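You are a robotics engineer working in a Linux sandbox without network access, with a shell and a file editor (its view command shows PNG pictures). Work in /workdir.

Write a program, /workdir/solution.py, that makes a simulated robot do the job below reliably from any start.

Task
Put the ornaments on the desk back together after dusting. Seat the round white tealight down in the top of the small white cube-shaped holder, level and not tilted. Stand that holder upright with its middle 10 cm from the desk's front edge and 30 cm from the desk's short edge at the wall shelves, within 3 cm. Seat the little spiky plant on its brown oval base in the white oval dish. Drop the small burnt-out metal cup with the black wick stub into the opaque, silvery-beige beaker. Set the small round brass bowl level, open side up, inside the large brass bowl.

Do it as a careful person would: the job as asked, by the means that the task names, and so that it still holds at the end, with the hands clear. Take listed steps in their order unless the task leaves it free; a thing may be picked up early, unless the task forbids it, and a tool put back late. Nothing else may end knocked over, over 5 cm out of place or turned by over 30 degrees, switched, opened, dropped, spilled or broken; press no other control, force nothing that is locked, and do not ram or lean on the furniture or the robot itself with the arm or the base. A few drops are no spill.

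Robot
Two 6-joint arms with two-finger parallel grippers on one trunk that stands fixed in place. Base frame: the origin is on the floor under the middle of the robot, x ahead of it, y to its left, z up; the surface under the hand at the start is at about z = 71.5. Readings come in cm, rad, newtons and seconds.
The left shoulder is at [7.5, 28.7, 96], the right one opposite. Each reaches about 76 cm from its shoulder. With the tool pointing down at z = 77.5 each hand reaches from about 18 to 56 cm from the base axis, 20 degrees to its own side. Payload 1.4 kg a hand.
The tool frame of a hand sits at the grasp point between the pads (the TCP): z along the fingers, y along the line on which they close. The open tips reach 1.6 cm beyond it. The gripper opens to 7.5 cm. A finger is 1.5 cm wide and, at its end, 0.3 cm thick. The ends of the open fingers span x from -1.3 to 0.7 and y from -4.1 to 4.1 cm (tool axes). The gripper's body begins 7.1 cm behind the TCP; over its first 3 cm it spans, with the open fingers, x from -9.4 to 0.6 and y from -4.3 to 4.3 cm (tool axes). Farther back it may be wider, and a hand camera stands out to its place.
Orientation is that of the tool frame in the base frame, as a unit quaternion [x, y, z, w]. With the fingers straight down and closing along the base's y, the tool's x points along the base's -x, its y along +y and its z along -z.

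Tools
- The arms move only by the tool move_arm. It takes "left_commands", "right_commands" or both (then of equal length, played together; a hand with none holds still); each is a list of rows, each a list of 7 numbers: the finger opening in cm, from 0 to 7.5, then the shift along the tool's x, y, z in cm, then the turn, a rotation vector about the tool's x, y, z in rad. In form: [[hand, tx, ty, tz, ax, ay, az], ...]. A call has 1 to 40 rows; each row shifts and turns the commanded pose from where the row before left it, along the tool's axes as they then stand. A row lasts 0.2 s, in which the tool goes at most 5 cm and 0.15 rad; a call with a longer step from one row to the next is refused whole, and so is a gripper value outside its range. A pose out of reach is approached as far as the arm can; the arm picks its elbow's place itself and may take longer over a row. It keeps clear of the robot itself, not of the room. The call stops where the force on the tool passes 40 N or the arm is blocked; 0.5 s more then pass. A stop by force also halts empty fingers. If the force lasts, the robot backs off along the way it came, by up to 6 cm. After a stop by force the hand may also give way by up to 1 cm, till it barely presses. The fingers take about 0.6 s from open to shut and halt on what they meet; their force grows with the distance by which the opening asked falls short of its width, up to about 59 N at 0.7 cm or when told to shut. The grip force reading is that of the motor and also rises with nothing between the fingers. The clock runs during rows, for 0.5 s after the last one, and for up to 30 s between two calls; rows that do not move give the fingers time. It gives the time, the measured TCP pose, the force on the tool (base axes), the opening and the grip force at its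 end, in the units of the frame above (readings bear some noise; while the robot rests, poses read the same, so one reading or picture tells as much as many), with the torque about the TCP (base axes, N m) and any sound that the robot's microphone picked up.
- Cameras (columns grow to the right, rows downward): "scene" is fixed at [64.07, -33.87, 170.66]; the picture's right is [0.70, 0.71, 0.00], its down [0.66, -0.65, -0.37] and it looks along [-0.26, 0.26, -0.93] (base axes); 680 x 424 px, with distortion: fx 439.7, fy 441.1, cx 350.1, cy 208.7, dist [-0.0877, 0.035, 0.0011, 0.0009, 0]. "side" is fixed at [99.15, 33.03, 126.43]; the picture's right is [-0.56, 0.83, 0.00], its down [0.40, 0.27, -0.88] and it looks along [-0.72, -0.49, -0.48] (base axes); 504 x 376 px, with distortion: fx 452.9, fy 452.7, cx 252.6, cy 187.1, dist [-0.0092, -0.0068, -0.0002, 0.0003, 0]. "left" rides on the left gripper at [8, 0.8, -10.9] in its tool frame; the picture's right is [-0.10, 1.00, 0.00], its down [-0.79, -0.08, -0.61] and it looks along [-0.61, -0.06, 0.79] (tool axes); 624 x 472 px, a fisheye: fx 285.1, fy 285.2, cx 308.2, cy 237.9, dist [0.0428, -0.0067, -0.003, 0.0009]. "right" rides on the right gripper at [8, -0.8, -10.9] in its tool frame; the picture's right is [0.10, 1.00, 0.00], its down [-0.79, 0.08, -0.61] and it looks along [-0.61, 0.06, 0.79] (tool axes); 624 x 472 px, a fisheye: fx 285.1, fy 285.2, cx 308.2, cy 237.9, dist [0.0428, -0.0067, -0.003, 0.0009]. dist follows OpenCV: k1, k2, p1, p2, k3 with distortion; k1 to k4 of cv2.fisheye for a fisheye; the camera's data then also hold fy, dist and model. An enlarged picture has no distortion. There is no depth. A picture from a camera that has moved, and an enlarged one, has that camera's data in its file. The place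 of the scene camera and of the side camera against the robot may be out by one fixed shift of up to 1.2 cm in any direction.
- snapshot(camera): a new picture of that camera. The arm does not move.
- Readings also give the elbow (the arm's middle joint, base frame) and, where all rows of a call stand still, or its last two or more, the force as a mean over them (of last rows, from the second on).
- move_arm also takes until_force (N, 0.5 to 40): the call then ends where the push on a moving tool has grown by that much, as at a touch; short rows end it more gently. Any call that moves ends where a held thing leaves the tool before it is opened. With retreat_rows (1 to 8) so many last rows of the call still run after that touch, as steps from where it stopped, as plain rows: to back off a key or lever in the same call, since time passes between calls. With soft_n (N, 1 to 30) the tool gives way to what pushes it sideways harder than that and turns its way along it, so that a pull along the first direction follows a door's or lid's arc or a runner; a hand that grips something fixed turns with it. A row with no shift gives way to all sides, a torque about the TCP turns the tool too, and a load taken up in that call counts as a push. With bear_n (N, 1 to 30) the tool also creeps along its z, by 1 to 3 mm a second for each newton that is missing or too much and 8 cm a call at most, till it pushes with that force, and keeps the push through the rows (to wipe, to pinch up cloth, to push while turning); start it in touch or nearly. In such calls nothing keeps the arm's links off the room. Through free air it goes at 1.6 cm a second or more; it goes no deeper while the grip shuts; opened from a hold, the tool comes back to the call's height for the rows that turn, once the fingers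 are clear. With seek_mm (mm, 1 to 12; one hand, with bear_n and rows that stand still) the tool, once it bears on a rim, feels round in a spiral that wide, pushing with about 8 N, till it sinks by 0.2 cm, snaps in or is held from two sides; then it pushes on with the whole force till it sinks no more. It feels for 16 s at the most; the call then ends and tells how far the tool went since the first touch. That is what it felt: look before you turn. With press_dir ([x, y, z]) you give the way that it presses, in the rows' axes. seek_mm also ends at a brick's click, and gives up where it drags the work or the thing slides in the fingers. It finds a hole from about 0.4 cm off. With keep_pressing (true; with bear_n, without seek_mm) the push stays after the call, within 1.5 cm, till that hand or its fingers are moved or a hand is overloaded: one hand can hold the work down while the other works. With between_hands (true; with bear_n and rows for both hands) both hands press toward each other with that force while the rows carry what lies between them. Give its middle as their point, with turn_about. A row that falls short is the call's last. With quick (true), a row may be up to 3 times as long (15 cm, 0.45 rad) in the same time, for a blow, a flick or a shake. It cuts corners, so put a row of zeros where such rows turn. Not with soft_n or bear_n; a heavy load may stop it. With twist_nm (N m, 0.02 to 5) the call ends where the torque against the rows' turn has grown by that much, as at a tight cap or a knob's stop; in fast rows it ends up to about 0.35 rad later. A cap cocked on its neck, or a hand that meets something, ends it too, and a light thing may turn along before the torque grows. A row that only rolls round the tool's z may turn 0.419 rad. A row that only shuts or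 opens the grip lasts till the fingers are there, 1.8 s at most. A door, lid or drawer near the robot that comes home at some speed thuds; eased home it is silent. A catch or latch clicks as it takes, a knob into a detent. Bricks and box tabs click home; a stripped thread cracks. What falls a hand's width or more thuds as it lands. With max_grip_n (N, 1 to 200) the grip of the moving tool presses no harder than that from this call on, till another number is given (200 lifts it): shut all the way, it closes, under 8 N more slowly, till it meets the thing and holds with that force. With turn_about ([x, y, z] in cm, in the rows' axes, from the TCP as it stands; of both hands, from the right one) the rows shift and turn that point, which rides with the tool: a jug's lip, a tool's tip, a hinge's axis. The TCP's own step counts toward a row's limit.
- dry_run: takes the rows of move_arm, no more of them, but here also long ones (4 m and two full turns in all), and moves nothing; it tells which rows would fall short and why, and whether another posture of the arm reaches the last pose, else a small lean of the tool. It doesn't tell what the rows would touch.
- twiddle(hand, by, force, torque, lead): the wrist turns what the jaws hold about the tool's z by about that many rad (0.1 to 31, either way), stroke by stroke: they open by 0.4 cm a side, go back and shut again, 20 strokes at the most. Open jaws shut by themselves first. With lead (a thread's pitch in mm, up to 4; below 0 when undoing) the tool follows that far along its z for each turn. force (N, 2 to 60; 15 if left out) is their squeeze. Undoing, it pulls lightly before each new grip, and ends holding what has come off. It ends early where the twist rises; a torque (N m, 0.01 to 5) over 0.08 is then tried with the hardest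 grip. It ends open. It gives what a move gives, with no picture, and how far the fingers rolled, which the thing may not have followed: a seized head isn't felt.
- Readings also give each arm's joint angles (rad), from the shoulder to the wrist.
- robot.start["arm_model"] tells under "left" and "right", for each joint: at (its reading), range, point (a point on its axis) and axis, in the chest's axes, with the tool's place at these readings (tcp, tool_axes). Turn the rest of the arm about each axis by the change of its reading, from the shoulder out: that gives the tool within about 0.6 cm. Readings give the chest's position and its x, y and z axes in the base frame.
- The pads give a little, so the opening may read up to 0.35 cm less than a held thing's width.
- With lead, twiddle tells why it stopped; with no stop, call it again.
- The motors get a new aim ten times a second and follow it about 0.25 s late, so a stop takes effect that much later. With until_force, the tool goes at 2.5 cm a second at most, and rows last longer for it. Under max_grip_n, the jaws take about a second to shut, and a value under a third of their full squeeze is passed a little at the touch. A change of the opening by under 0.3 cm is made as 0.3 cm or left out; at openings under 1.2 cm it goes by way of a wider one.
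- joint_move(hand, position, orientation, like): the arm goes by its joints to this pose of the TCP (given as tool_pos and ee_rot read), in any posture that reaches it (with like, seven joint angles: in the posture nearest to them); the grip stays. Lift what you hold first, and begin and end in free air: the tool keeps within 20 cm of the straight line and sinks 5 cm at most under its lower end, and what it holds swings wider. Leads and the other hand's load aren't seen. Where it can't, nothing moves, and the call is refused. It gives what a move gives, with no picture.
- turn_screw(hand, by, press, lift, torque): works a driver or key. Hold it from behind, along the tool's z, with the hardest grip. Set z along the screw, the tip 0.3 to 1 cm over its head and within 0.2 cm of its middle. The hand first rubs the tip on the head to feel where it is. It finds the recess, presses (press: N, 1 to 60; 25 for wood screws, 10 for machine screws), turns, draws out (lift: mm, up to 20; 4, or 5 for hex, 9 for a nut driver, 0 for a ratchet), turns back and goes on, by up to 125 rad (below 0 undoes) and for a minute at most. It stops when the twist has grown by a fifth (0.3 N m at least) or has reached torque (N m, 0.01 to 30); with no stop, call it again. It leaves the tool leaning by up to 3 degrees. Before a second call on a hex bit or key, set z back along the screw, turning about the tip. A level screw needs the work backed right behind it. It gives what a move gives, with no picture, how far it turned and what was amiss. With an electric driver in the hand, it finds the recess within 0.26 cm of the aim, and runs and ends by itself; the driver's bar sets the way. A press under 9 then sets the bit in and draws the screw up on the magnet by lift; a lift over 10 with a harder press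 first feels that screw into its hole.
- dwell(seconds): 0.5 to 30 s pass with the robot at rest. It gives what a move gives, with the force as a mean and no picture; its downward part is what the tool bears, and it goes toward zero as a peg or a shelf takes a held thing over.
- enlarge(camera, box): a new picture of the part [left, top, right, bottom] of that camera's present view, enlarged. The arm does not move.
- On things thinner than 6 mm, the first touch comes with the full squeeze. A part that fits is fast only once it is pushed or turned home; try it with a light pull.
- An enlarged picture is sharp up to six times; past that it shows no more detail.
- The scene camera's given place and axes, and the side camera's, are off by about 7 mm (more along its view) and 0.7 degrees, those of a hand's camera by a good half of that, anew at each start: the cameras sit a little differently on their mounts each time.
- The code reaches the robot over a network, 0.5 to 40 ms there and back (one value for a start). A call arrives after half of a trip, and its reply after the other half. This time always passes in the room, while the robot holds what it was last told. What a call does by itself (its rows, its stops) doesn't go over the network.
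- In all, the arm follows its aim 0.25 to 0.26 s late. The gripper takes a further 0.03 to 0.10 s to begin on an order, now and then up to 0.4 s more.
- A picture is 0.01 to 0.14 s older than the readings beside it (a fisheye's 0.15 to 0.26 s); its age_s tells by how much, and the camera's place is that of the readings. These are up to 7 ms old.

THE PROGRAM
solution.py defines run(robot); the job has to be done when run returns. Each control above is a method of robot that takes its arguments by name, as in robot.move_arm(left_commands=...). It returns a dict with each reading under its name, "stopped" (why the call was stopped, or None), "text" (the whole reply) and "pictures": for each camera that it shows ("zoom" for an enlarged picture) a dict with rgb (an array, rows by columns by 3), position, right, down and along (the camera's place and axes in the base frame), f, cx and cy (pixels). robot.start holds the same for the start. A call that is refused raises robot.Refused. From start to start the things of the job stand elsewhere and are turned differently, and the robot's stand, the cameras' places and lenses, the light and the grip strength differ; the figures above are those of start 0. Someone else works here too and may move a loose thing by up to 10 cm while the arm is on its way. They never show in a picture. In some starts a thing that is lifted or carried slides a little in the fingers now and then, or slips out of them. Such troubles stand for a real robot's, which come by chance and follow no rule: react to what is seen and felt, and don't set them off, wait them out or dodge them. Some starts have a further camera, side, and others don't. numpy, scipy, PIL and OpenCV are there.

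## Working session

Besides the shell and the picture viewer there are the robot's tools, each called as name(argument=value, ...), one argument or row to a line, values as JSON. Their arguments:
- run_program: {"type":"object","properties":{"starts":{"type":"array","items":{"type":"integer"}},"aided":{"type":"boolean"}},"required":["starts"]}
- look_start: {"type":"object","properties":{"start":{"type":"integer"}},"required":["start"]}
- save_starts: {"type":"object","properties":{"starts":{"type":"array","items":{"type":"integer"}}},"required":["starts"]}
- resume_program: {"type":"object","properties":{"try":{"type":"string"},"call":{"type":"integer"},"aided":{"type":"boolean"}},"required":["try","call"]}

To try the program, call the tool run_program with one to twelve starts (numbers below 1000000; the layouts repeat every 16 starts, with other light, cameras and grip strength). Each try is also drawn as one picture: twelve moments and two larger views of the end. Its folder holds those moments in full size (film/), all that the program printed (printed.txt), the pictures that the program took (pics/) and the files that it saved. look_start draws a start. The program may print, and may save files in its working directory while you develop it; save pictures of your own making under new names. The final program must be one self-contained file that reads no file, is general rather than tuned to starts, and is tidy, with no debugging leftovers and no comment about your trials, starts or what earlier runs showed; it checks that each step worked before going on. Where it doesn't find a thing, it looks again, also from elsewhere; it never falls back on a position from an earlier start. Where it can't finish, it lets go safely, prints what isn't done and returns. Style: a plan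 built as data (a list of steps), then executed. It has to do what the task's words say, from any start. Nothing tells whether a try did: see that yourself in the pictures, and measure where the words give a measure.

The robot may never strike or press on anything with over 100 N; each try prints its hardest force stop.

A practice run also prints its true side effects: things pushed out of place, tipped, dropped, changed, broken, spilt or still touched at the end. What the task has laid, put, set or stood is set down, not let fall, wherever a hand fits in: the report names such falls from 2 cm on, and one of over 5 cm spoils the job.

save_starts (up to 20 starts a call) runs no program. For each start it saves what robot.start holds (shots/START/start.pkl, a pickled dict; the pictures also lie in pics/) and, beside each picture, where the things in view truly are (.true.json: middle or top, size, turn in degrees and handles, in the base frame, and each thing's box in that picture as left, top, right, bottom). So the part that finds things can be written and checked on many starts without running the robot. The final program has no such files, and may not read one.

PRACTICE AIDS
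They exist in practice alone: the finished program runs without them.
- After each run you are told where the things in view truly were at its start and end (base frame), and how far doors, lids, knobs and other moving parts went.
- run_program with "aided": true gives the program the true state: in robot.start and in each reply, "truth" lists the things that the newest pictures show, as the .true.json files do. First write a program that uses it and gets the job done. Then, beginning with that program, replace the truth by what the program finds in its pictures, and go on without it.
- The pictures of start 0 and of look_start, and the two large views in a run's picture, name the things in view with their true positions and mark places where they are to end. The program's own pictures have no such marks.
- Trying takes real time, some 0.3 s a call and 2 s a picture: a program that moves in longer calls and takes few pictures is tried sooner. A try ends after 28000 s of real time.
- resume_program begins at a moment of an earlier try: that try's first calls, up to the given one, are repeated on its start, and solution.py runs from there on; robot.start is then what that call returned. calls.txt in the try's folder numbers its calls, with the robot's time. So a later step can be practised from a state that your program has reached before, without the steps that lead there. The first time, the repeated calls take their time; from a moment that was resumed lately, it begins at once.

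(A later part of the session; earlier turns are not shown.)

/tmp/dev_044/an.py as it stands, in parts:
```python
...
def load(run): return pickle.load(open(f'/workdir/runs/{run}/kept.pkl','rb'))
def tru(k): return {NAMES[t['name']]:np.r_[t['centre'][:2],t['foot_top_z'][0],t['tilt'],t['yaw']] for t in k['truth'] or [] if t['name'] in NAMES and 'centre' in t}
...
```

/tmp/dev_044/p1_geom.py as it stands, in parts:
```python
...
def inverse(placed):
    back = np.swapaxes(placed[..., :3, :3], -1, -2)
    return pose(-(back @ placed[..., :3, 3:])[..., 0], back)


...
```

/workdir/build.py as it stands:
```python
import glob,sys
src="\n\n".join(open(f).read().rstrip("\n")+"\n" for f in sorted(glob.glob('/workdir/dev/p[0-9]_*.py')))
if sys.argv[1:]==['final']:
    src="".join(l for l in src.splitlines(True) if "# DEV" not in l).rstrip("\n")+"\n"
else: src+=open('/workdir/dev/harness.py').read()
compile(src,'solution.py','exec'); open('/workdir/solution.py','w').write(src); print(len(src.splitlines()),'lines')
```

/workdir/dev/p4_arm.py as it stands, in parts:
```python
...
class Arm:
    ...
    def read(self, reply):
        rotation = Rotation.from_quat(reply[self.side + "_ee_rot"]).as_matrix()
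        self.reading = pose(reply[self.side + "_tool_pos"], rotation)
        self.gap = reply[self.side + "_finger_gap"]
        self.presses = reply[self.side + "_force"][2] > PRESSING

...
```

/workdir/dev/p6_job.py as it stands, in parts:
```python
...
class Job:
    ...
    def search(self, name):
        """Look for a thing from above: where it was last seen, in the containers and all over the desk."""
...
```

```bash
cd /workdir && cat > dev/t54.py <<'EOF'
from an import *
import re
for d in sorted(glob.glob('runs/0*')):
    run=os.path.basename(d)
    if not os.path.exists(d+'/kept.pkl') or run[:3] in('046',): continue
    log=open(d+'/log.txt').read()
    if 'INJECT' in log: continue
    try: K=load(run)
    except Exception: continue
    cur=[]
    for i,k in enumerate(K):
        a=k.get('arm')
        if a and 'small bowl' in a['load'] and k['truth']:
            t=tru(k).get('small bowl')
            if not cur:
                m=re.search(r'm%d \w n=1 g=0.0.*gap=(\S+) gf=(\S+)'%(K[i-1]['n']-1),log); g=inverse(K[i-1]['places']['small bowl'])@K[i-1]['arm']['tool']; n0=k['n']
                cur=[m and m.groups(), round(float(g[2,3]),1), round(float(np.degrees(np.arccos(-g[2,2]))))]
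            if t is not None: cur.append(int(t[3]))
        elif cur:
            slip=bool(re.search(r'm%d .*held thing left'%(n0+1),log) or re.search(r'm%d .*held thing left'%(n0+2),log))
            if slip or run[:3] in('047','045') : print(run,'SLIP' if slip else '',cur)
            cur=[]
EOF
python dev/t54.py 2>&1 | cut -c1-110
```

```text
010_start35 SLIP [('0.44', '58.0'), 5.5, 23, 3]
010_start35 SLIP [('0.24', '58.1'), 5.4, 23, 4]
013_start35 SLIP [('0.44', '47.5'), 5.7, 23, 4]
018_start79 SLIP [('0.46', '55.2'), 5.4, 23, 6]
035_start94 SLIP [('0.32', '55.4'), 5.4, 23, 3]
045_start123  [('0.29', '55.3'), 5.4, 22, 6, 1, 0, 0, 0, 0]
045_start132  [('0.49', '46.0'), 5.1, 22, 3, 2, 1, 1, 3, 3, 2, 1, 0]
045_start133  [('0.29', '57.6'), 5.4, 22, 4, 2, 1, 1, 1, 1, 0]
045_start134  [('0.29', '59.1'), 5.5, 23, 4, 3, 1, 1, 1, 0, 0]
045_start135  [('0.46', '51.8'), 5.3, 22, 4, 5, 2, 1, 1, 1, 1]
045_start136  [('0.42', '50.9'), 5.6, 22, 4, 2, 0, 0, 0, 1]
045_start137  [('0.28', '57.6'), 5.4, 23, 5, 3, 2, 3, 2, 1]
045_start138  [('0.26', '54.0'), 5.6, 23, 4, 3, 2, 0, 1, 0, 1]
045_start139  [('0.32', '54.6'), 5.4, 23, 6, 1, 0, 1, 1, 0]
045_start140  [('0.48', '58.2'), 5.5, 22, 4, 2, 1, 0, 0, 0]
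045_start141  [('0.27', '52.1'), 5.8, 23, 6, 2, 1, 1, 1, 2]
045_start142  [('0.38', '55.1'), 5.3, 23, 3, 4, 1, 1, 1, 1]
047_start151  [('0.43', '50.4'), 5.3, 23, 4, 4, 2, 1, 1, 1]
047_start152  [('0.32', '50.8'), 5.5, 22, 4, 7, 3, 4, 4]
047_start153  [('0.26', '58.0'), 5.7, 23, 5, 3, 2, 3, 3, 2, 3]
047_start154 SLIP [('0.25', '53.9'), 5.7, 23, 3]
047_start154  [('0.38', '53.4'), 5.1, 23, 4, 3, 1, 0, 0, 1, 0]
047_start155  [('0.26', '55.4'), 5.6, 23, 6, 1, 0, 2, 2, 3]
047_start156  [('0.42', '57.8'), 5.5, 22, 4, 5, 2, 2, 2, 4]
047_start157  [('0.26', '51.8'), 5.7, 23, 6, 2, 1, 1, 1, 2, 1, 0, 1]
047_start158  [('0.47', '54.8'), 5.4, 23, 3, 1, 1, 1, 1, 1, 1]
047_start159  [('0.46', '54.4'), 5.6, 22, 5, 4, 1, 3, 3, 3, 3]
047_start160  [('0.29', '58.7'), 5.2, 23, 3, 3, 2, 1, 1, 1, 0]
047_start161  [('0.34', '58.9'), 5.4, 23, 5, 2, 2, 1, 1, 1]
047_start162  [('0.26', '50.3'), 5.6, 23, 4, 2, 1, 1, 1, 1, 1]
```

```bash
cd /workdir && python build.py final && awk 'length>120{print FNR": "length}' solution.py; tail -32 solution.py; cp solution.py /tmp/final_048.py; cp -r dev /tmp/dev_048; md5sum solution.py
```

```text
1832 lines
                if not holds(arm, step):
                    self.dropped.add(step.thing)
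                for name, held in arm.load.items():
                    self.places[name] = self.map.last_seen[name] = upright(arm.tool @ held)
                    self.map.contents.pop(name, None)
            if not arm.parked:
                self.let_go(arm, step)


def persistently(action, *arguments):
    """Do an action, beginning it again where it misses."""
    for _ in range(3):
        try:
            return action(*arguments)
        except Missed:
            continue
    return action(*arguments)


def run(robot):
    job = Job(robot)
    for _ in range(MOST_TRIES):
        try:
            step = job.next_step()
            if step is None:
                break
            job.do(step)
        except (Trouble, robot.Refused, ValueError, LookupError, cv2.error) as trouble:
            print(f"Setback: {trouble}")
            job.recover()
    left = [step.text for step in PLAN if not job.done(step)]
    print("Not done: " + "; ".join(left) if left else "All done.")
131b60912e4cdff7af5453011c533483  solution.py
```

run_program(
  starts=[2000,2001,2002,2003,2004,2005,2006,2007,2008,2009,2010,2011],
)

```text
start 2000: the program ran to its end; ended at 452 s after 282 calls; force stops 0; side effects: none; picture: runs/048_start2000/film.png
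truly, at the start (base frame, cm): tealight middle [51.4, 0.8, 72.3], turned 65.0 degrees; tealight holder top [33.1, -0.3, 75.3], turned -137.0 degrees; tealight holder middle [33.1, -0.3, 74.5], turned -137.0 degrees; desk top [71.5, -40.0, 71.5], turned -90.0 degrees; air plant middle [33.7, 16.9, 77.2], turned -164.0 degrees; white dish top [50.0, 15.0, 72.1], turned -90.0 degrees; spent tealight middle [34.6, -14.8, 72.3], turned 110.0 degrees; candle glass middle [48.0, -10.8, 76.2], turned 127.0 degrees; small metal bowl middle [35.4, -41.9, 74.2], turned -177.0 degrees; metal bowl top [58.0, -29.0, 71.9], turned -90.0 degrees; large metal bowl middle [58.0, -29.0, 75.2], turned -90.0 degrees; oval dish middle [50.0, 15.0, 74.3], turned -90.0 degrees
truly, at the end (base frame, cm): tealight middle [39.2, 4.7, 76.1], turned 125.0 degrees; tealight holder top [39.2, 4.7, 75.3], turned -134.0 degrees; tealight holder middle [39.2, 4.7, 74.5], turned -134.0 degrees; desk top [71.5, -40.0, 71.5], turned -90.0 degrees; air plant middle [49.8, 14.8, 77.8], turned -90.0 degrees; spent tealight middle [48.2, -10.7, 73.1], turned 110.0 degrees; candle glass middle [48.0, -10.8, 76.2], turned 127.0 degrees; small metal bowl middle [58.4, -29.1, 74.6], turned -150.0 degrees; metal bowl top [58.0, -29.0, 71.9], turned -91.0 degrees; timer dial middle [40.4, -81.6, 75.9], turned to 0.0 degrees (shut 0.0, open 270.0)
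truly, parts that move: timer dial turns from 0 (shut) to 270 (open) degrees: 0 at the start, 0 to 0 on the way, 0 at the end; start key slides from 0 (shut) to 2 (open) mm: -0 at the start, -0 to -0 on the way, -0 at the end
Setback: the right arm did not get there: stopped in row 9 (right hand): the held thing left the tool; the commanded pose is now the measured one
All done.

start 2001: the program ran to its end; ended at 393 s after 229 calls; force stops 0; side effects: none; picture: runs/048_start2001/film.png
truly, at the start (base frame, cm): tealight middle [59.3, -3.3, 72.3], turned -123.0 degrees; tealight holder top [37.7, -1.6, 75.3], turned 68.0 degrees; tealight holder middle [37.7, -1.6, 74.5], turned 68.0 degrees; desk top [76.5, -40.0, 71.5], turned -90.0 degrees; air plant middle [39.0, 22.5, 77.2], turned -160.0 degrees; white dish top [54.8, 21.9, 72.1], turned 71.0 degrees; spent tealight middle [42.6, -11.4, 72.3], turned 75.0 degrees; candle glass middle [55.7, -12.1, 76.2], turned 172.0 degrees; small metal bowl middle [39.7, -27.5, 74.2], turned -180.0 degrees; metal bowl top [63.0, -29.0, 71.9], turned -90.0 degrees; oval dish middle [54.8, 21.9, 74.3], turned 71.0 degrees; large metal bowl middle [63.0, -29.0, 75.2], turned -90.0 degrees
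truly, at the end (base frame, cm): tealight middle [44.1, 4.5, 76.1], turned -91.0 degrees; tealight holder top [44.3, 4.6, 75.3], turned 61.0 degrees; tealight holder middle [44.3, 4.6, 74.5], turned 61.0 degrees; desk top [76.5, -40.0, 71.5], turned -90.0 degrees; air plant middle [55.2, 22.0, 77.8], turned 62.0 degrees; spent tealight middle [55.6, -12.3, 73.1], turned 97.0 degrees; candle glass middle [55.6, -12.3, 76.2], turned 173.0 degrees; small metal bowl middle [63.7, -29.2, 74.6], turned -136.0 degrees; metal bowl top [63.0, -29.0, 71.9], turned -90.0 degrees
All done.

start 2002: the program ran to its end; ended at 383 s after 225 calls; force stops 0; side effects: none; picture: runs/048_start2002/film.png
truly, at the start (base frame, cm): tealight middle [42.0, -10.5, 72.3], turned 64.0 degrees; tealight holder top [39.6, -3.7, 75.3], turned 178.0 degrees; tealight holder middle [39.6, -3.7, 74.5], turned 178.0 degrees; air plant middle [33.4, 30.6, 77.2], turned 90.0 degrees; white dish top [51.3, 12.9, 72.1], turned 92.0 degrees; spent tealight middle [35.6, -12.5, 72.3], turned -100.0 degrees; candle glass middle [54.1, -3.8, 76.2], turned 7.0 degrees; small metal bowl middle [36.5, -33.0, 74.2], turned 6.0 degrees; metal bowl top [58.0, -24.0, 71.9], turned -90.0 degrees; oval dish middle [51.3, 12.9, 74.3], turned 92.0 degrees; large metal bowl middle [58.0, -24.0, 75.2], turned -90.0 degrees
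truly, at the end (base frame, cm): tealight middle [39.5, 9.3, 76.1], turned 88.0 degrees; tealight holder top [39.5, 9.4, 75.3], turned 180.0 degrees; tealight holder middle [39.5, 9.4, 74.5], turned 180.0 degrees; desk top [71.5, -35.0, 71.5], turned -90.0 degrees; air plant middle [51.8, 12.7, 77.8], turned -94.0 degrees; spent tealight middle [53.9, -4.0, 73.1], turned -108.0 degrees; candle glass middle [54.1, -3.8, 76.2], turned 7.0 degrees; small metal bowl middle [58.5, -23.5, 74.6], turned -32.0 degrees; metal bowl top [58.0, -24.0, 71.9], turned -90.0 degrees; timer dial middle [40.4, -76.6, 75.9], turned to 0.0 degrees (shut 0.0, open 270.0); stretch timer middle [40.0, -80.0, 73.3], turned -90.0 degrees
truly, parts that move: timer dial turns from 0 (shut) to 270 (open) degrees: 0 at the start, 0 to 0 on the way, 0 at the end; start key slides from 0 (shut) to 2 (open) mm: -0 at the start, -0 to -0 on the way, -0 at the end
All done.

start 2003: the program ran to its end; ended at 414 s after 240 calls; force stops 0; side effects: none; picture: runs/048_start2003/film.png
truly, at the start (base frame, cm): tealight middle [32.1, 4.7, 72.3], turned -150.0 degrees; tealight holder top [37.1, -4.9, 75.3], turned -97.0 degrees; tealight holder middle [37.1, -4.9, 74.5], turned -97.0 degrees; desk top [71.5, -35.0, 71.5], turned -90.0 degrees; air plant middle [36.8, 20.9, 77.2], turned 154.0 degrees; white dish top [50.0, 20.0, 72.1], turned -90.0 degrees; spent tealight middle [31.1, -11.4, 72.3], turned -161.0 degrees; candle glass middle [49.9, -3.0, 76.2], turned -80.0 degrees; small metal bowl middle [35.2, -23.5, 74.2], turned -84.0 degrees; metal bowl top [58.0, -24.0, 71.9], turned -90.0 degrees; oval dish middle [50.0, 20.0, 74.3], turned -90.0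 degrees; large metal bowl middle [58.0, -24.0, 75.2], turned -90.0 degrees; massage ball middle [66.0, 7.0, 75.2], turned -90.0 degrees
truly, at the end (base frame, cm): tealight middle [39.2, 10.0, 76.1], turned -142.0 degrees; tealight holder top [39.0, 9.9, 75.3], turned -119.0 degrees; tealight holder middle [39.0, 9.9, 74.5], turned -119.0 degrees; desk top [71.5, -35.0, 71.5], turned -90.0 degrees; air plant middle [50.1, 19.9, 77.8], turned 87.0 degrees; spent tealight middle [49.7, -3.1, 73.1], turned -87.0 degrees; candle glass middle [49.9, -3.0, 76.2], turned -80.0 degrees; small metal bowl middle [58.9, -23.9, 74.6], turned -31.0 degrees; metal bowl top [58.0, -24.0, 71.9], turned -90.0 degrees; timer dial middle [40.4, -76.6, 75.9], turned to 0.0 degrees (shut 0.0, open 270.0); stretch timer middle [40.0, -80.0, 73.3], turned -90.0 degrees; start key middle [38.7, -84.5, 75.1], slid to -0.0 (shut 0.0, open 0.2)
truly, parts that move: timer dial turns from 0 (shut) to 270 (open) degrees: 0 at the start, 0 to 0 on the way, 0 at the end; start key slides from 0 (shut) to 2 (open) mm: -0 at the start, -0 to -0 on the way, -0 at the end
All done.

start 2004: the program ran to its end; ended at 404 s after 260 calls; force stops 0; side effects: none; picture: runs/048_start2004/film.png
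truly, at the start (base frame, cm): tealight middle [53.2, 9.7, 72.3], turned 179.0 degrees; tealight holder top [40.4, 4.1, 75.3], turned -3.0 degrees; tealight holder middle [40.4, 4.1, 74.5], turned -3.0 degrees; desk top [71.5, -30.0, 71.5], turned -90.0 degrees; air plant middle [35.2, 28.4, 77.2], turned -17.0 degrees; white dish top [49.6, 29.4, 72.1], turned -98.0 degrees; spent tealight middle [37.9, -3.2, 72.3], turned -2.0 degrees; candle glass middle [50.5, -1.0, 76.2], turned -87.0 degrees; small metal bowl middle [35.6, -18.6, 74.2], turned -175.0 degrees; metal bowl top [57.8, -18.1, 71.9], turned 178.0 degrees; oval dish middle [49.6, 29.4, 74.3], turned -98.0 degrees; large metal bowl middle [57.8, -18.1, 75.2], turned 178.0 degrees; massage ball middle [66.0, 12.0, 75.2], turned -90.0 degrees; massage ball middle [66.0, 4.0, 75.2], turned -90.0 degrees
truly, at the end (base frame, cm): tealight middle [39.1, 14.8, 76.1], turned 149.0 degrees; tealight holder top [39.0, 14.9, 75.3], turned 1.0 degrees; tealight holder middle [39.0, 14.9, 74.5], turned 1.0 degrees; desk top [71.5, -30.0, 71.5], turned -90.0 degrees; air plant middle [49.4, 29.8, 77.8], turned 81.0 degrees; spent tealight middle [50.5, -0.8, 73.1], turned 11.0 degrees; candle glass middle [50.5, -1.0, 76.2], turned -87.0 degrees; small metal bowl middle [57.8, -18.0, 74.6], turned 141.0 degrees; metal bowl top [57.8, -18.1, 71.9], turned 179.0 degrees; timer dial middle [40.4, -71.6, 75.9], turned to 0.0 degrees (shut 0.0, open 270.0); stretch timer middle [40.0, -75.0, 73.3], turned -90.0 degrees; start key middle [38.7, -79.5, 75.1], slid to -0.0 (shut 0.0, open 0.2)
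truly, parts that move: timer dial turns from 0 (shut) to 270 (open) degrees: 0 at the start, 0 to 0 on the way, 0 at the end; start key slides from 0 (shut) to 2 (open) mm: -0 at the start, -0 to -0 on the way, -0 at the end
All done.

start 2005: the program ran to its end; ended at 423 s after 270 calls; force stops 0; side effects: none; picture: runs/048_start2005/film.png
truly, at the start (base frame, cm): tealight middle [46.3, 10.5, 72.3], turned 78.0 degrees; tealight holder top [33.5, -1.5, 75.3], turned -16.0 degrees; tealight holder middle [33.5, -1.5, 74.5], turned -16.0 degrees; desk top [66.5, -35.0, 71.5], turned -90.0 degrees; air plant middle [32.0, 30.0, 77.2], turned 105.0 degrees; white dish top [44.4, 25.0, 72.1], turned -80.0 degrees; spent tealight middle [31.8, -9.5, 72.3], turned -116.0 degrees; candle glass middle [44.6, -2.1, 76.2], turned -36.0 degrees; small metal bowl middle [33.5, -30.5, 74.2], turned 89.0 degrees; metal bowl top [53.0, -24.0, 71.9], turned -90.0 degrees; oval dish middle [44.4, 25.0, 74.3], turned -80.0 degrees; large metal bowl middle [53.0, -24.0, 75.2], turned -90.0 degrees; massage ball middle [61.0, -1.0, 75.2], turned -90.0 degrees; massage ball middle [61.0, 7.0, 75.2], turned -90.0 degrees
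truly, at the end (base frame, cm): tealight middle [34.1, 10.0, 76.1], turned 72.0 degrees; tealight holder top [34.0, 10.0, 75.3], turned -29.0 degrees; tealight holder middle [34.0, 10.0, 74.5], turned -29.0 degrees; desk top [66.5, -35.0, 71.5], turned -90.0 degrees; air plant middle [44.0, 25.2, 77.8], turned 99.0 degrees; spent tealight middle [44.7, -2.2, 73.1], turned -70.0 degrees; candle glass middle [44.6, -2.1, 76.2], turned -36.0 degrees; small metal bowl middle [53.6, -23.8, 74.6], turned 59.0 degrees; metal bowl top [53.1, -24.0, 71.9], turned -91.0 degrees; timer dial middle [35.5, -76.5, 75.9], turned to 0.0 degrees (shut 0.0, open 270.0); stretch timer middle [35.0, -80.0, 73.3], turned -90.0 degrees; start key middle [33.7, -84.5, 75.1], slid to -0.0 (shut 0.0, open 0.2)
truly, parts that move: timer dial turns from 0 (shut) to 270 (open) degrees: 0 at the start, 0 to 0 on the way, 0 at the end; start key slides from 0 (shut) to 2 (open) mm: -0 at the start, -0 to -0 on the way, -0 at the end
All done.

start 2006: the program ran to its end; ended at 431 s after 258 calls; force stops 0; side effects: none; picture: runs/048_start2006/film.png
truly, at the start (base frame, cm): tealight middle [42.6, 4.3, 72.3], turned -41.0 degrees; tealight holder top [28.7, -1.8, 75.3], turned 63.0 degrees; tealight holder middle [28.7, -1.8, 74.5], turned 63.0 degrees; air plant middle [29.3, 23.0, 77.2], turned -104.0 degrees; white dish top [43.9, 27.8, 72.1], turned 87.0 degrees; spent tealight middle [34.3, -8.9, 72.3], turned 109.0 degrees; candle glass middle [43.0, -7.1, 76.2], turned -170.0 degrees; small metal bowl middle [30.2, -30.1, 74.2], turned 86.0 degrees; metal bowl top [53.0, -24.0, 71.9], turned -90.0 degrees; oval dish middle [43.9, 27.8, 74.3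], turned 87.0 degrees; large metal bowl middle [53.0, -24.0, 75.2], turned -90.0 degrees; massage ball middle [61.0, 7.0, 75.2], turned -90.0 degrees; massage ball middle [61.0, -1.0, 75.2], turned -90.0 degrees; ball tray middle [61.0, 3.0, 73.0], turned -90.0 degrees; dumbbell middle [64.0, 20.0, 74.1], turned 5.0 degrees; dumbbell middle [63.0, 30.0, 74.1], turned -6.0 degrees
truly, at the end (base frame, cm): tealight middle [34.5, 9.7, 76.1], turned -122.0 degrees; tealight holder top [34.5, 9.6, 75.3], turned 75.0 degrees; tealight holder middle [34.5, 9.6, 74.5], turned 75.0 degrees; desk top [66.5, -35.0, 71.5], turned -90.0 degrees; air plant middle [44.1, 27.7, 77.8], turned -91.0 degrees; spent tealight middle [43.1, -7.2, 73.1], turned 94.0 degrees; candle glass middle [43.0, -7.1, 76.2], turned -170.0 degrees; small metal bowl middle [53.5, -23.8, 74.6], turned 43.0 degrees; metal bowl top [53.0, -24.0, 71.9], turned -90.0 degrees; timer dial middle [35.4, -76.6, 75.9], turned to 0.0 degrees (shut 0.0, open 270.0); stretch timer middle [35.0, -80.0, 73.3], turned -90.0 degrees; oval dish middle [43.9, 27.8, 74.3], turned 87.0 degrees; start key middle [33.7, -84.5, 75.1], slid to -0.0 (shut 0.0, open 0.2)
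truly, parts that move: timer dial turns from 0 (shut) to 270 (open) degrees: 0 at the start, 0 to 0 on the way, 0 at the end; start key slides from 0 (shut) to 2 (open) mm: -0 at the start, -0 to -0 on the way, -0 at the end
All done.

start 2007: the program ran to its end; ended at 395 s after 243 calls; force stops 0; side effects: none; picture: runs/048_start2007/film.png
truly, at the start (base frame, cm): tealight middle [53.8, 6.3, 72.3], turned 7.0 degrees; tealight holder top [31.7, 10.6, 75.3], turned -52.0 degrees; tealight holder middle [31.7, 10.6, 74.5], turned -52.0 degrees; air plant middle [35.5, 34.0, 77.2], turned -152.0 degrees; white dish top [50.0, 20.0, 72.1], turned -90.0 degrees; spent tealight middle [31.9, -10.0, 72.3], turned -108.0 degrees; candle glass middle [48.0, -3.3, 76.2], turned -128.0 degrees; small metal bowl middle [36.4, -30.9, 74.2], turned -162.0 degrees; metal bowl top [58.0, -24.0, 71.9], turned -90.0 degrees; oval dish middle [50.0, 20.0, 74.3], turned -90.0 degrees; large metal bowl middle [58.0, -24.0, 75.2], turned -90.0 degrees
truly, at the end (base frame, cm): tealight middle [39.5, 10.0, 76.1], turned -117.0 degrees; tealight holder top [39.4, 10.2, 75.3], turned -60.0 degrees; tealight holder middle [39.4, 10.2, 74.5], turned -60.0 degrees; desk top [71.5, -35.0, 71.5], turned -90.0 degrees; air plant middle [50.0, 19.6, 77.8], turned -92.0 degrees; spent tealight middle [47.9, -3.5, 73.1], turned -112.0 degrees; candle glass middle [48.0, -3.3, 76.2], turned -128.0 degrees; small metal bowl middle [58.6, -23.3, 74.6], turned 159.0 degrees; metal bowl top [58.0, -24.0, 71.9], turned -90.0 degrees; timer dial middle [40.4, -76.6, 75.9], turned to 0.0 degrees (shut 0.0, open 270.0); stretch timer middle [40.0, -80.0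, 73.3], turned -90.0 degrees
truly, parts that move: timer dial turns from 0 (shut) to 270 (open) degrees: 0 at the start, 0 to 0 on the way, 0 at the end
All done.

start 2008: the program ran to its end; ended at 385 s after 232 calls; force stops 0; side effects: none; picture: runs/048_start2008/film.png
truly, at the start (base frame, cm): tealight middle [56.2, 16.5, 72.3], turned -69.0 degrees; tealight holder top [43.9, 3.5, 75.3], turned -22.0 degrees; tealight holder middle [43.9, 3.5, 74.5], turned -22.0 degrees; desk top [76.5, -30.0, 71.5], turned -90.0 degrees; air plant middle [38.9, 29.3, 77.2], turned -1.0 degrees; white dish top [51.7, 31.5, 72.1], turned -95.0 degrees; spent tealight middle [38.3, -7.7, 72.3], turned -14.0 degrees; candle glass middle [55.4, -0.3, 76.2], turned 33.0 degrees; small metal bowl middle [40.1, -24.3, 74.2], turned -87.0 degrees; metal bowl top [61.4, -19.2, 71.9], turned -174.0 degrees; oval dish middle [51.7, 31.5, 74.3], turned -95.0 degrees
truly, at the end (base frame, cm): tealight middle [43.6, 14.9, 76.1], turned -91.0 degrees; tealight holder top [43.7, 14.9, 75.3], turned -45.0 degrees; tealight holder middle [43.7, 14.9, 74.5], turned -45.0 degrees; desk top [76.5, -30.0, 71.5], turned -90.0 degrees; air plant middle [51.8, 32.3, 77.8], turned 89.0 degrees; spent tealight middle [55.3, -0.2, 73.1], turned 16.0 degrees; candle glass middle [55.4, -0.3, 76.2], turned 33.0 degrees; small metal bowl middle [62.0, -19.3, 74.6], turned -34.0 degrees; metal bowl top [61.4, -19.2, 71.9], turned -174.0 degrees; timer dial middle [45.4, -71.6, 75.9], turned to 0.0 degrees (shut 0.0, open 270.0); stretch timer middle [45.0, -75.0, 73.3], turned -90.0 degrees; start key middle [43.7, -79.5, 75.1], slid to -0.0 (shut 0.0, open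 0.2)
truly, parts that move: timer dial turns from 0 (shut) to 270 (open) degrees: 0 at the start, 0 to 0 on the way, 0 at the end; start key slides from 0 (shut) to 2 (open) mm: -0 at the start, -0 to -0 on the way, -0 at the end
All done.

start 2009: the program ran to its end; ended at 424 s after 255 calls; force stops 0; side effects: none; picture: runs/048_start2009/film.png
truly, at the start (base frame, cm): tealight middle [36.0, 4.9, 72.3], turned 128.0 degrees; tealight holder top [34.5, -6.8, 75.3], turned 98.0 degrees; tealight holder middle [34.5, -6.8, 74.5], turned 98.0 degrees; desk top [71.5, -40.0, 71.5], turned -90.0 degrees; air plant middle [36.0, 14.5, 77.2], turned 36.0 degrees; white dish top [51.3, 21.8, 72.1], turned -90.0 degrees; spent tealight middle [31.0, -15.6, 72.3], turned -149.0 degrees; candle glass middle [52.7, -7.9, 76.2], turned 129.0 degrees; small metal bowl middle [36.2, -30.2, 74.2], turned -161.0 degrees; metal bowl top [58.0, -29.0, 71.9], turned -90.0 degrees; oval dish middle [51.3, 21.8, 74.3], turned -90.0 degrees; large metal bowl middle [58.0, -29.0, 75.2], turned -90.0 degrees; massage ball middle [66.0, -6.0, 75.2], turned -90.0 degrees
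truly, at the end (base frame, cm): tealight middle [38.6, 4.7, 76.1], turned -27.0 degrees; tealight holder top [38.6, 4.8, 75.3], turned -45.0 degrees; tealight holder middle [38.6, 4.8, 74.5], turned -45.0 degrees; desk top [71.5, -40.0, 71.5], turned -90.0 degrees; air plant middle [51.0, 21.8, 77.8], turned 82.0 degrees; spent tealight middle [52.6, -8.0, 73.1], turned -89.0 degrees; candle glass middle [52.7, -7.9, 76.2], turned 129.0 degrees; small metal bowl middle [58.0, -29.0, 74.6], turned -118.0 degrees; metal bowl top [58.0, -29.0, 71.9], turned -90.0 degrees; timer dial middle [40.4, -81.6, 75.9], turned to 0.0 degrees (shut 0.0, open 270.0)
truly, parts that move: timer dial turns from 0 (shut) to 270 (open) degrees: 0 at the start, 0 to 0 on the way, 0 at the end
All done.

start 2010: the program ran to its end; ended at 381 s after 234 calls; force stops 0; side effects: none; picture: runs/048_start2010/film.png
truly, at the start (base frame, cm): tealight middle [36.7, 9.3, 72.3], turned 54.0 degrees; tealight holder top [31.5, -11.9, 75.3], turned -174.0 degrees; tealight holder middle [31.5, -11.9, 74.5], turned -174.0 degrees; desk top [71.5, -35.0, 71.5], turned -90.0 degrees; air plant middle [32.9, 29.2, 77.2], turned -110.0 degrees; white dish top [50.1, 28.4, 72.1], turned -107.0 degrees; spent tealight middle [39.2, -14.0, 72.3], turned -150.0 degrees; candle glass middle [48.3, -1.7, 76.2], turned 94.0 degrees; small metal bowl middle [36.0, -34.4, 74.2], turned 86.0 degrees; metal bowl top [58.0, -24.0, 71.9], turned -90.0 degrees; oval dish middle [50.1, 28.4, 74.3], turned -107.0 degrees; large metal bowl middle [58.0, -24.0, 75.2], turned -90.0 degrees; massage ball middle [66.0, -1.0, 75.2], turned -90.0 degrees
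truly, at the end (base frame, cm): tealight middle [39.2, 10.2, 76.1], turned -18.0 degrees; tealight holder top [39.3, 10.1, 75.3], turned 151.0 degrees; tealight holder middle [39.3, 10.1, 74.5], turned 151.0 degrees; desk top [71.5, -35.0, 71.5], turned -90.0 degrees; air plant middle [50.2, 28.1, 77.8], turned -98.0 degrees; spent tealight middle [48.1, -1.5, 73.1], turned -96.0 degrees; candle glass middle [48.3, -1.7, 76.2], turned 94.0 degrees; small metal bowl middle [58.2, -24.0, 74.6], turned 47.0 degrees; metal bowl top [58.0, -24.0, 71.9], turned -90.0 degrees; timer dial middle [40.4, -76.6, 75.9], turned to 0.0 degrees (shut 0.0, open 270.0); stretch timer middle [40.0, -80.0, 73.3], turned -90.0 degrees
truly, parts that move: timer dial turns from 0 (shut) to 270 (open) degrees: 0 at the start, 0 to 0 on the way, 0 at the end; start key slides from 0 (shut) to 2 (open) mm: -0 at the start, -0 to -0 on the way, -0 at the end
All done.

start 2011: the program ran to its end; ended at 377 s after 237 calls; force stops 0; side effects: none; picture: runs/048_start2011/film.png
truly, at the start (base frame, cm): tealight middle [37.7, 6.6, 72.3], turned 36.0 degrees; tealight holder top [39.4, -0.9, 75.3], turned 63.0 degrees; tealight holder middle [39.4, -0.9, 74.5], turned 63.0 degrees; desk top [76.5, -35.0, 71.5], turned -90.0 degrees; air plant middle [38.1, 30.1, 77.2], turned -115.0 degrees; white dish top [55.0, 20.0, 72.1], turned -90.0 degrees; spent tealight middle [36.1, -9.3, 72.3], turned 79.0 degrees; candle glass middle [50.1, -4.0, 76.2], turned 91.0 degrees; small metal bowl middle [42.5, -24.0, 74.2], turned -90.0 degrees; metal bowl top [63.0, -24.0, 71.9], turned -90.0 degrees; oval dish middle [55.0, 20.0, 74.3], turned -90.0 degrees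; large metal bowl middle [63.0, -24.0, 75.2], turned -90.0 degrees
truly, at the end (base frame, cm): tealight middle [44.3, 9.8, 76.1], turned 22.0 degrees; tealight holder top [44.4, 9.9, 75.3], turned 61.0 degrees; tealight holder middle [44.4, 9.9, 74.5], turned 61.0 degrees; desk top [76.5, -35.0, 71.5], turned -90.0 degrees; air plant middle [55.2, 19.7, 77.8], turned -82.0 degrees; spent tealight middle [50.0, -4.0, 73.1], turned 66.0 degrees; candle glass middle [50.1, -4.0, 76.2], turned 91.0 degrees; small metal bowl middle [63.8, -24.2, 74.6], turned -79.0 degrees; metal bowl top [63.0, -24.0, 71.9], turned -90.0 degrees; timer dial middle [45.4, -76.6, 75.9], turned to 0.0 degrees (shut 0.0, open 270.0)
truly, parts that move: timer dial turns from 0 (shut) to 270 (open) degrees: 0 at the start, 0 to 0 on the way, 0 at the end
All done.
```

```bash
cd /workdir && ls runs/048_start2000 runs/048_start2000/film | head -30 && python - <<'EOF'
import cv2,glob,numpy as np
T=[]
for d in sorted(glob.glob('/workdir/runs/048_start*')):
    f=sorted(glob.glob(d+'/film/*.png'))
    f=[x for x in f if cv2.imread(x).shape[1]>600 and cv2.imread(x).shape[0]<440] or f
    im=cv2.imread(f[-1]); h,w=im.shape[:2]
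    im=cv2.resize(im,(480,int(480*h/w))); cv2.putText(im,d[-4:],(5,20),0,0.7,(0,0,255),2); T.append(cv2.resize(im,(480,300)))
cv2.imwrite('/workdir/pics/a.png',np.vstack([np.hstack(T[i:i+3]) for i in range(0,12,3)]))
EOF
grep -n "left the tool" -B3 runs/048_start2000/calls.txt | cut -c1-200 | head; head -3 runs/048_start2000/calls.txt | cut -c1-200
```

```text
runs/048_start2000:
calls.txt
film
film.png
pics
printed.txt
solution.py

runs/048_start2000/film:
00_0s.png
01_26s.png
02_49s.png
03_83s.png
04_106s.png
05_130s.png
06_167s.png
07_204s.png
08_245s.png
09_325s.png
10_396s.png
11_452s.png
1 0.1 s snapshot
2 3.9 s move_arm
3 7.6 s move_arm
```

View /workdir/pics/a.png

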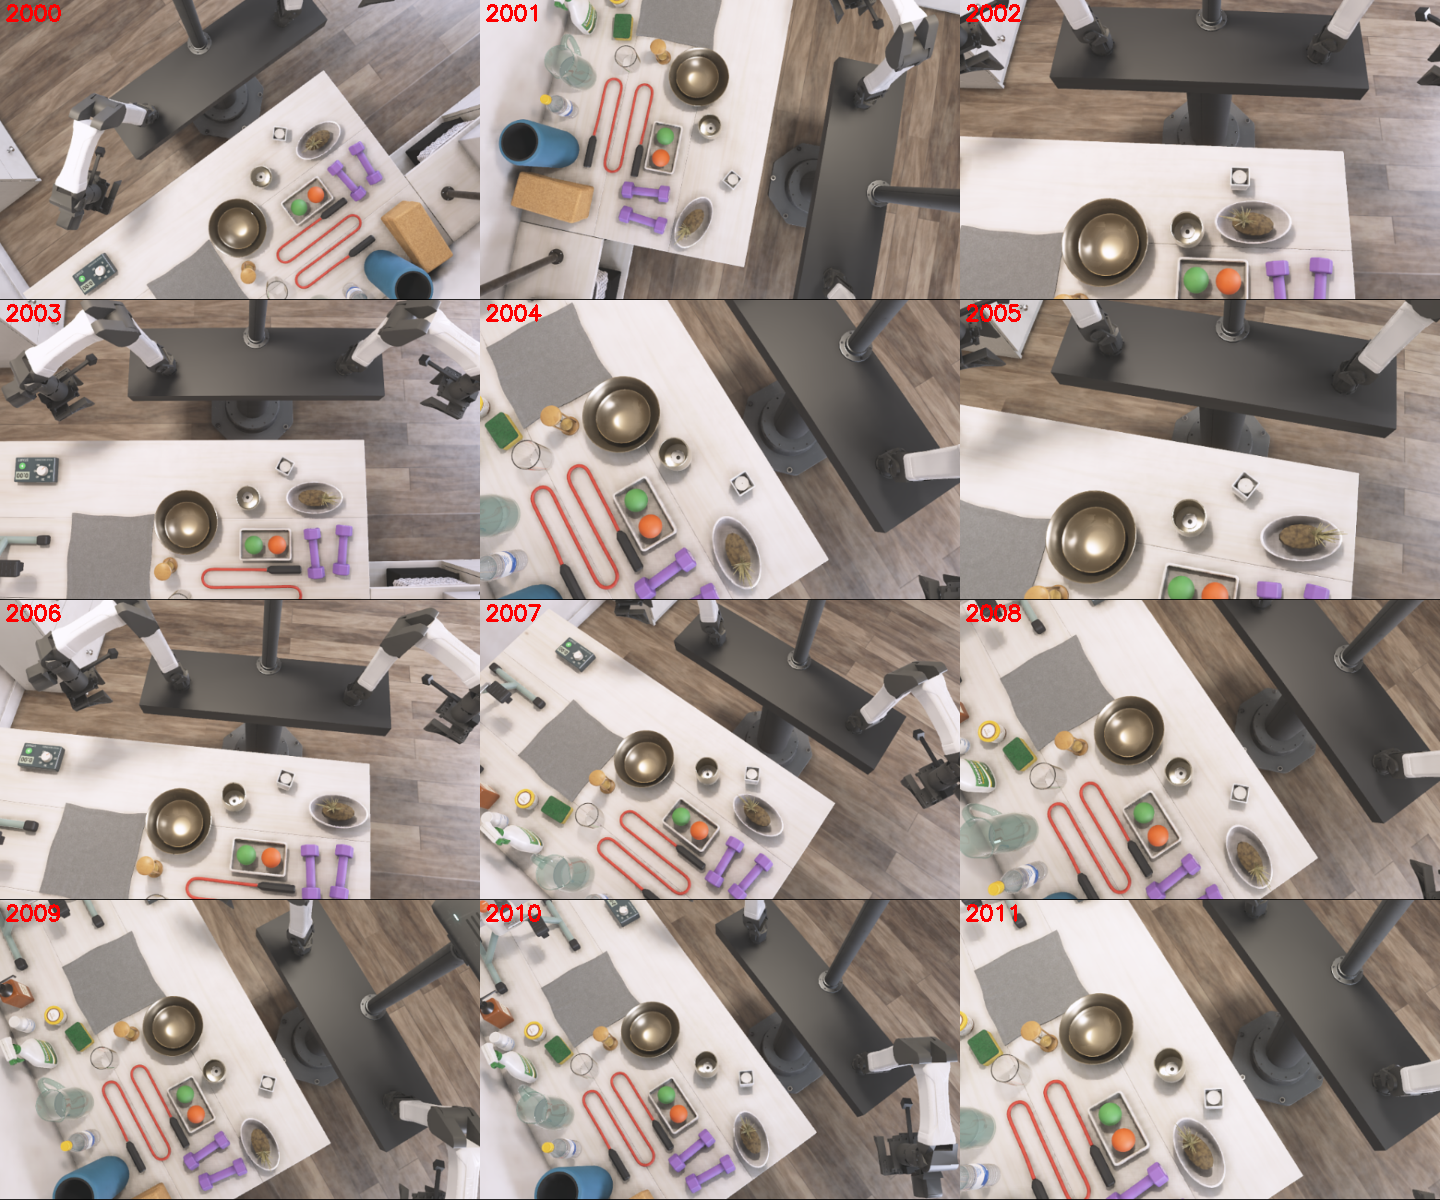

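View /workdir/runs/048_start2000/film.png

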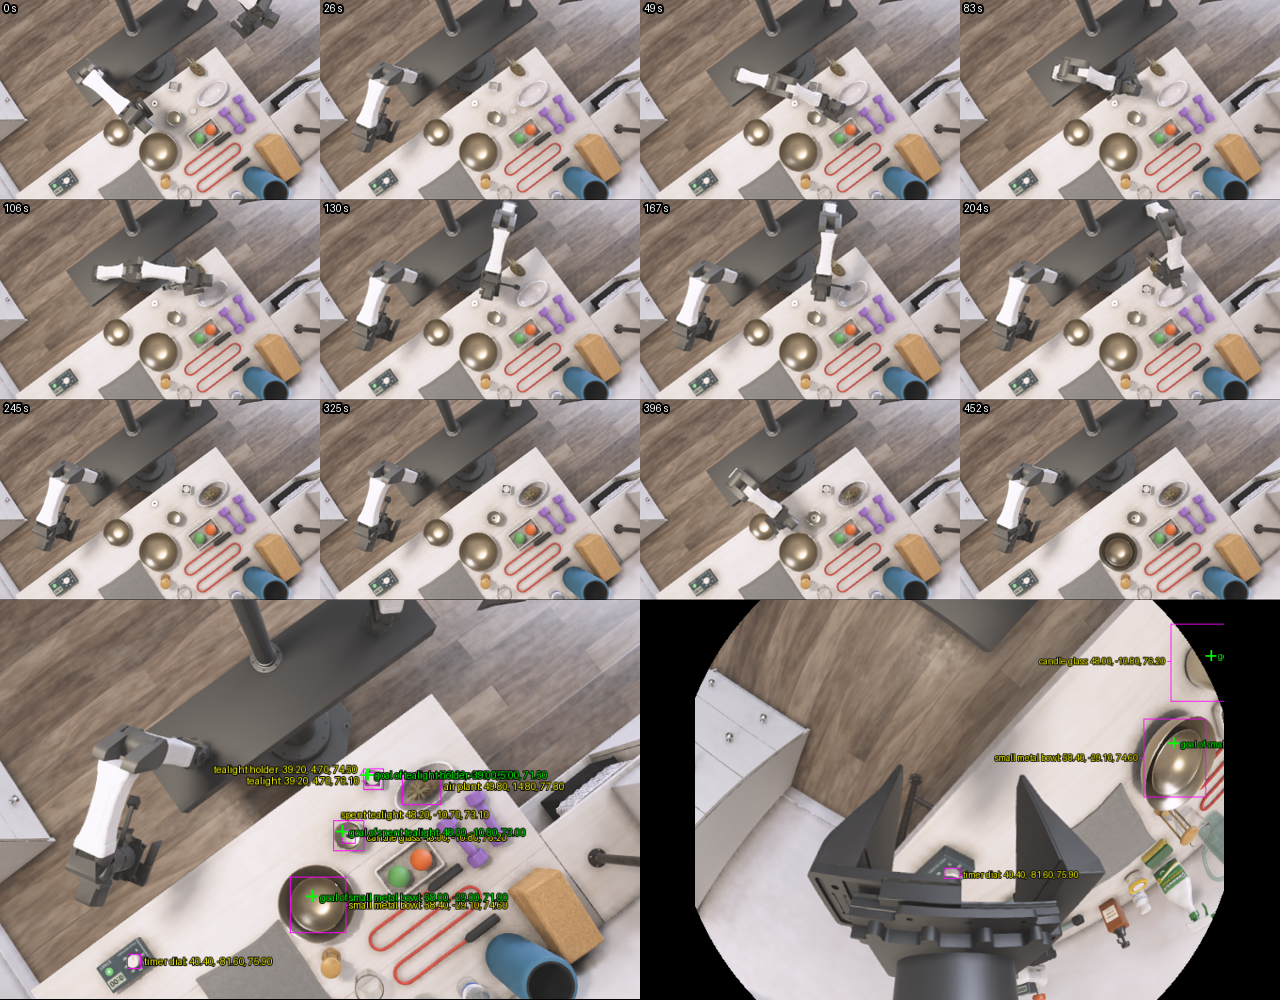

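```bash
cd /workdir; md5sum solution.py /tmp/final_048.py; wc -l solution.py; grep -n -i -E "truth|open\(|pickle|DEV|start [0-9]|trial" solution.py | head -20; ls runs | tail -5
```

```text
131b60912e4cdff7af5453011c533483  solution.py
131b60912e4cdff7af5453011c533483  /tmp/final_048.py
1832 solution.py
575:            trial = {**places, name: start}
576:            self.fit(trial, {name: freedom}, hinge=hinge, reaches=(5, 4, 3, 2))
577:            backed, shown = self.support(name, trial)
578:            results.append((backed - handicap, (trial[name], backed, shown)))
688:        trial = {"desk": standing(x, y, DESK_Z, yaw)}
689:        view.fit(trial, {"desk": spread_of(1, yaw=2 * DEG)}, reaches=(4, 3, 2))
690:        backed, shown = view.support("desk", trial)
691:        corner_shown = np.isfinite(view.colours(carry(trial["desk"], [[3, 1.2, 0], [0, -8, 0]]))).all()
692:        at_front = drop_along(view, trial["desk"], np.outer(np.arange(1.0, 50), [0, -1, 0]), (-1, 0, 0), 20)
693:        at_side = drop_along(view, trial["desk"], np.outer(np.arange(1.0, 25), [1, 0, 0]), (0, 1, 0), 3)
696:            best, found = score, trial["desk"]
812:        trial = {**places, name: guess.copy()}
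814:        if x < -1 or y > 1 or collides(name, trial):
816:        container, freedom = container_of(name, trial), freedom_of(name, 0.7)
818:            trial[name][2, 3] = seated_in(container, places[container])[2, 3]
820:        trial[name], _, _ = view.refined(name, trial, freedom)
821:        score = evidence(view, name, trial, desk)
822:        if score > best and not collides(name, trial):
823:            best, found = score, trial[name]
1312:            trial = View(view.pictures[:1], shifted(view.camera, rise * doubt[2] * UP))
048_start2007
048_start2008
048_start2009
048_start2010
048_start2011
```

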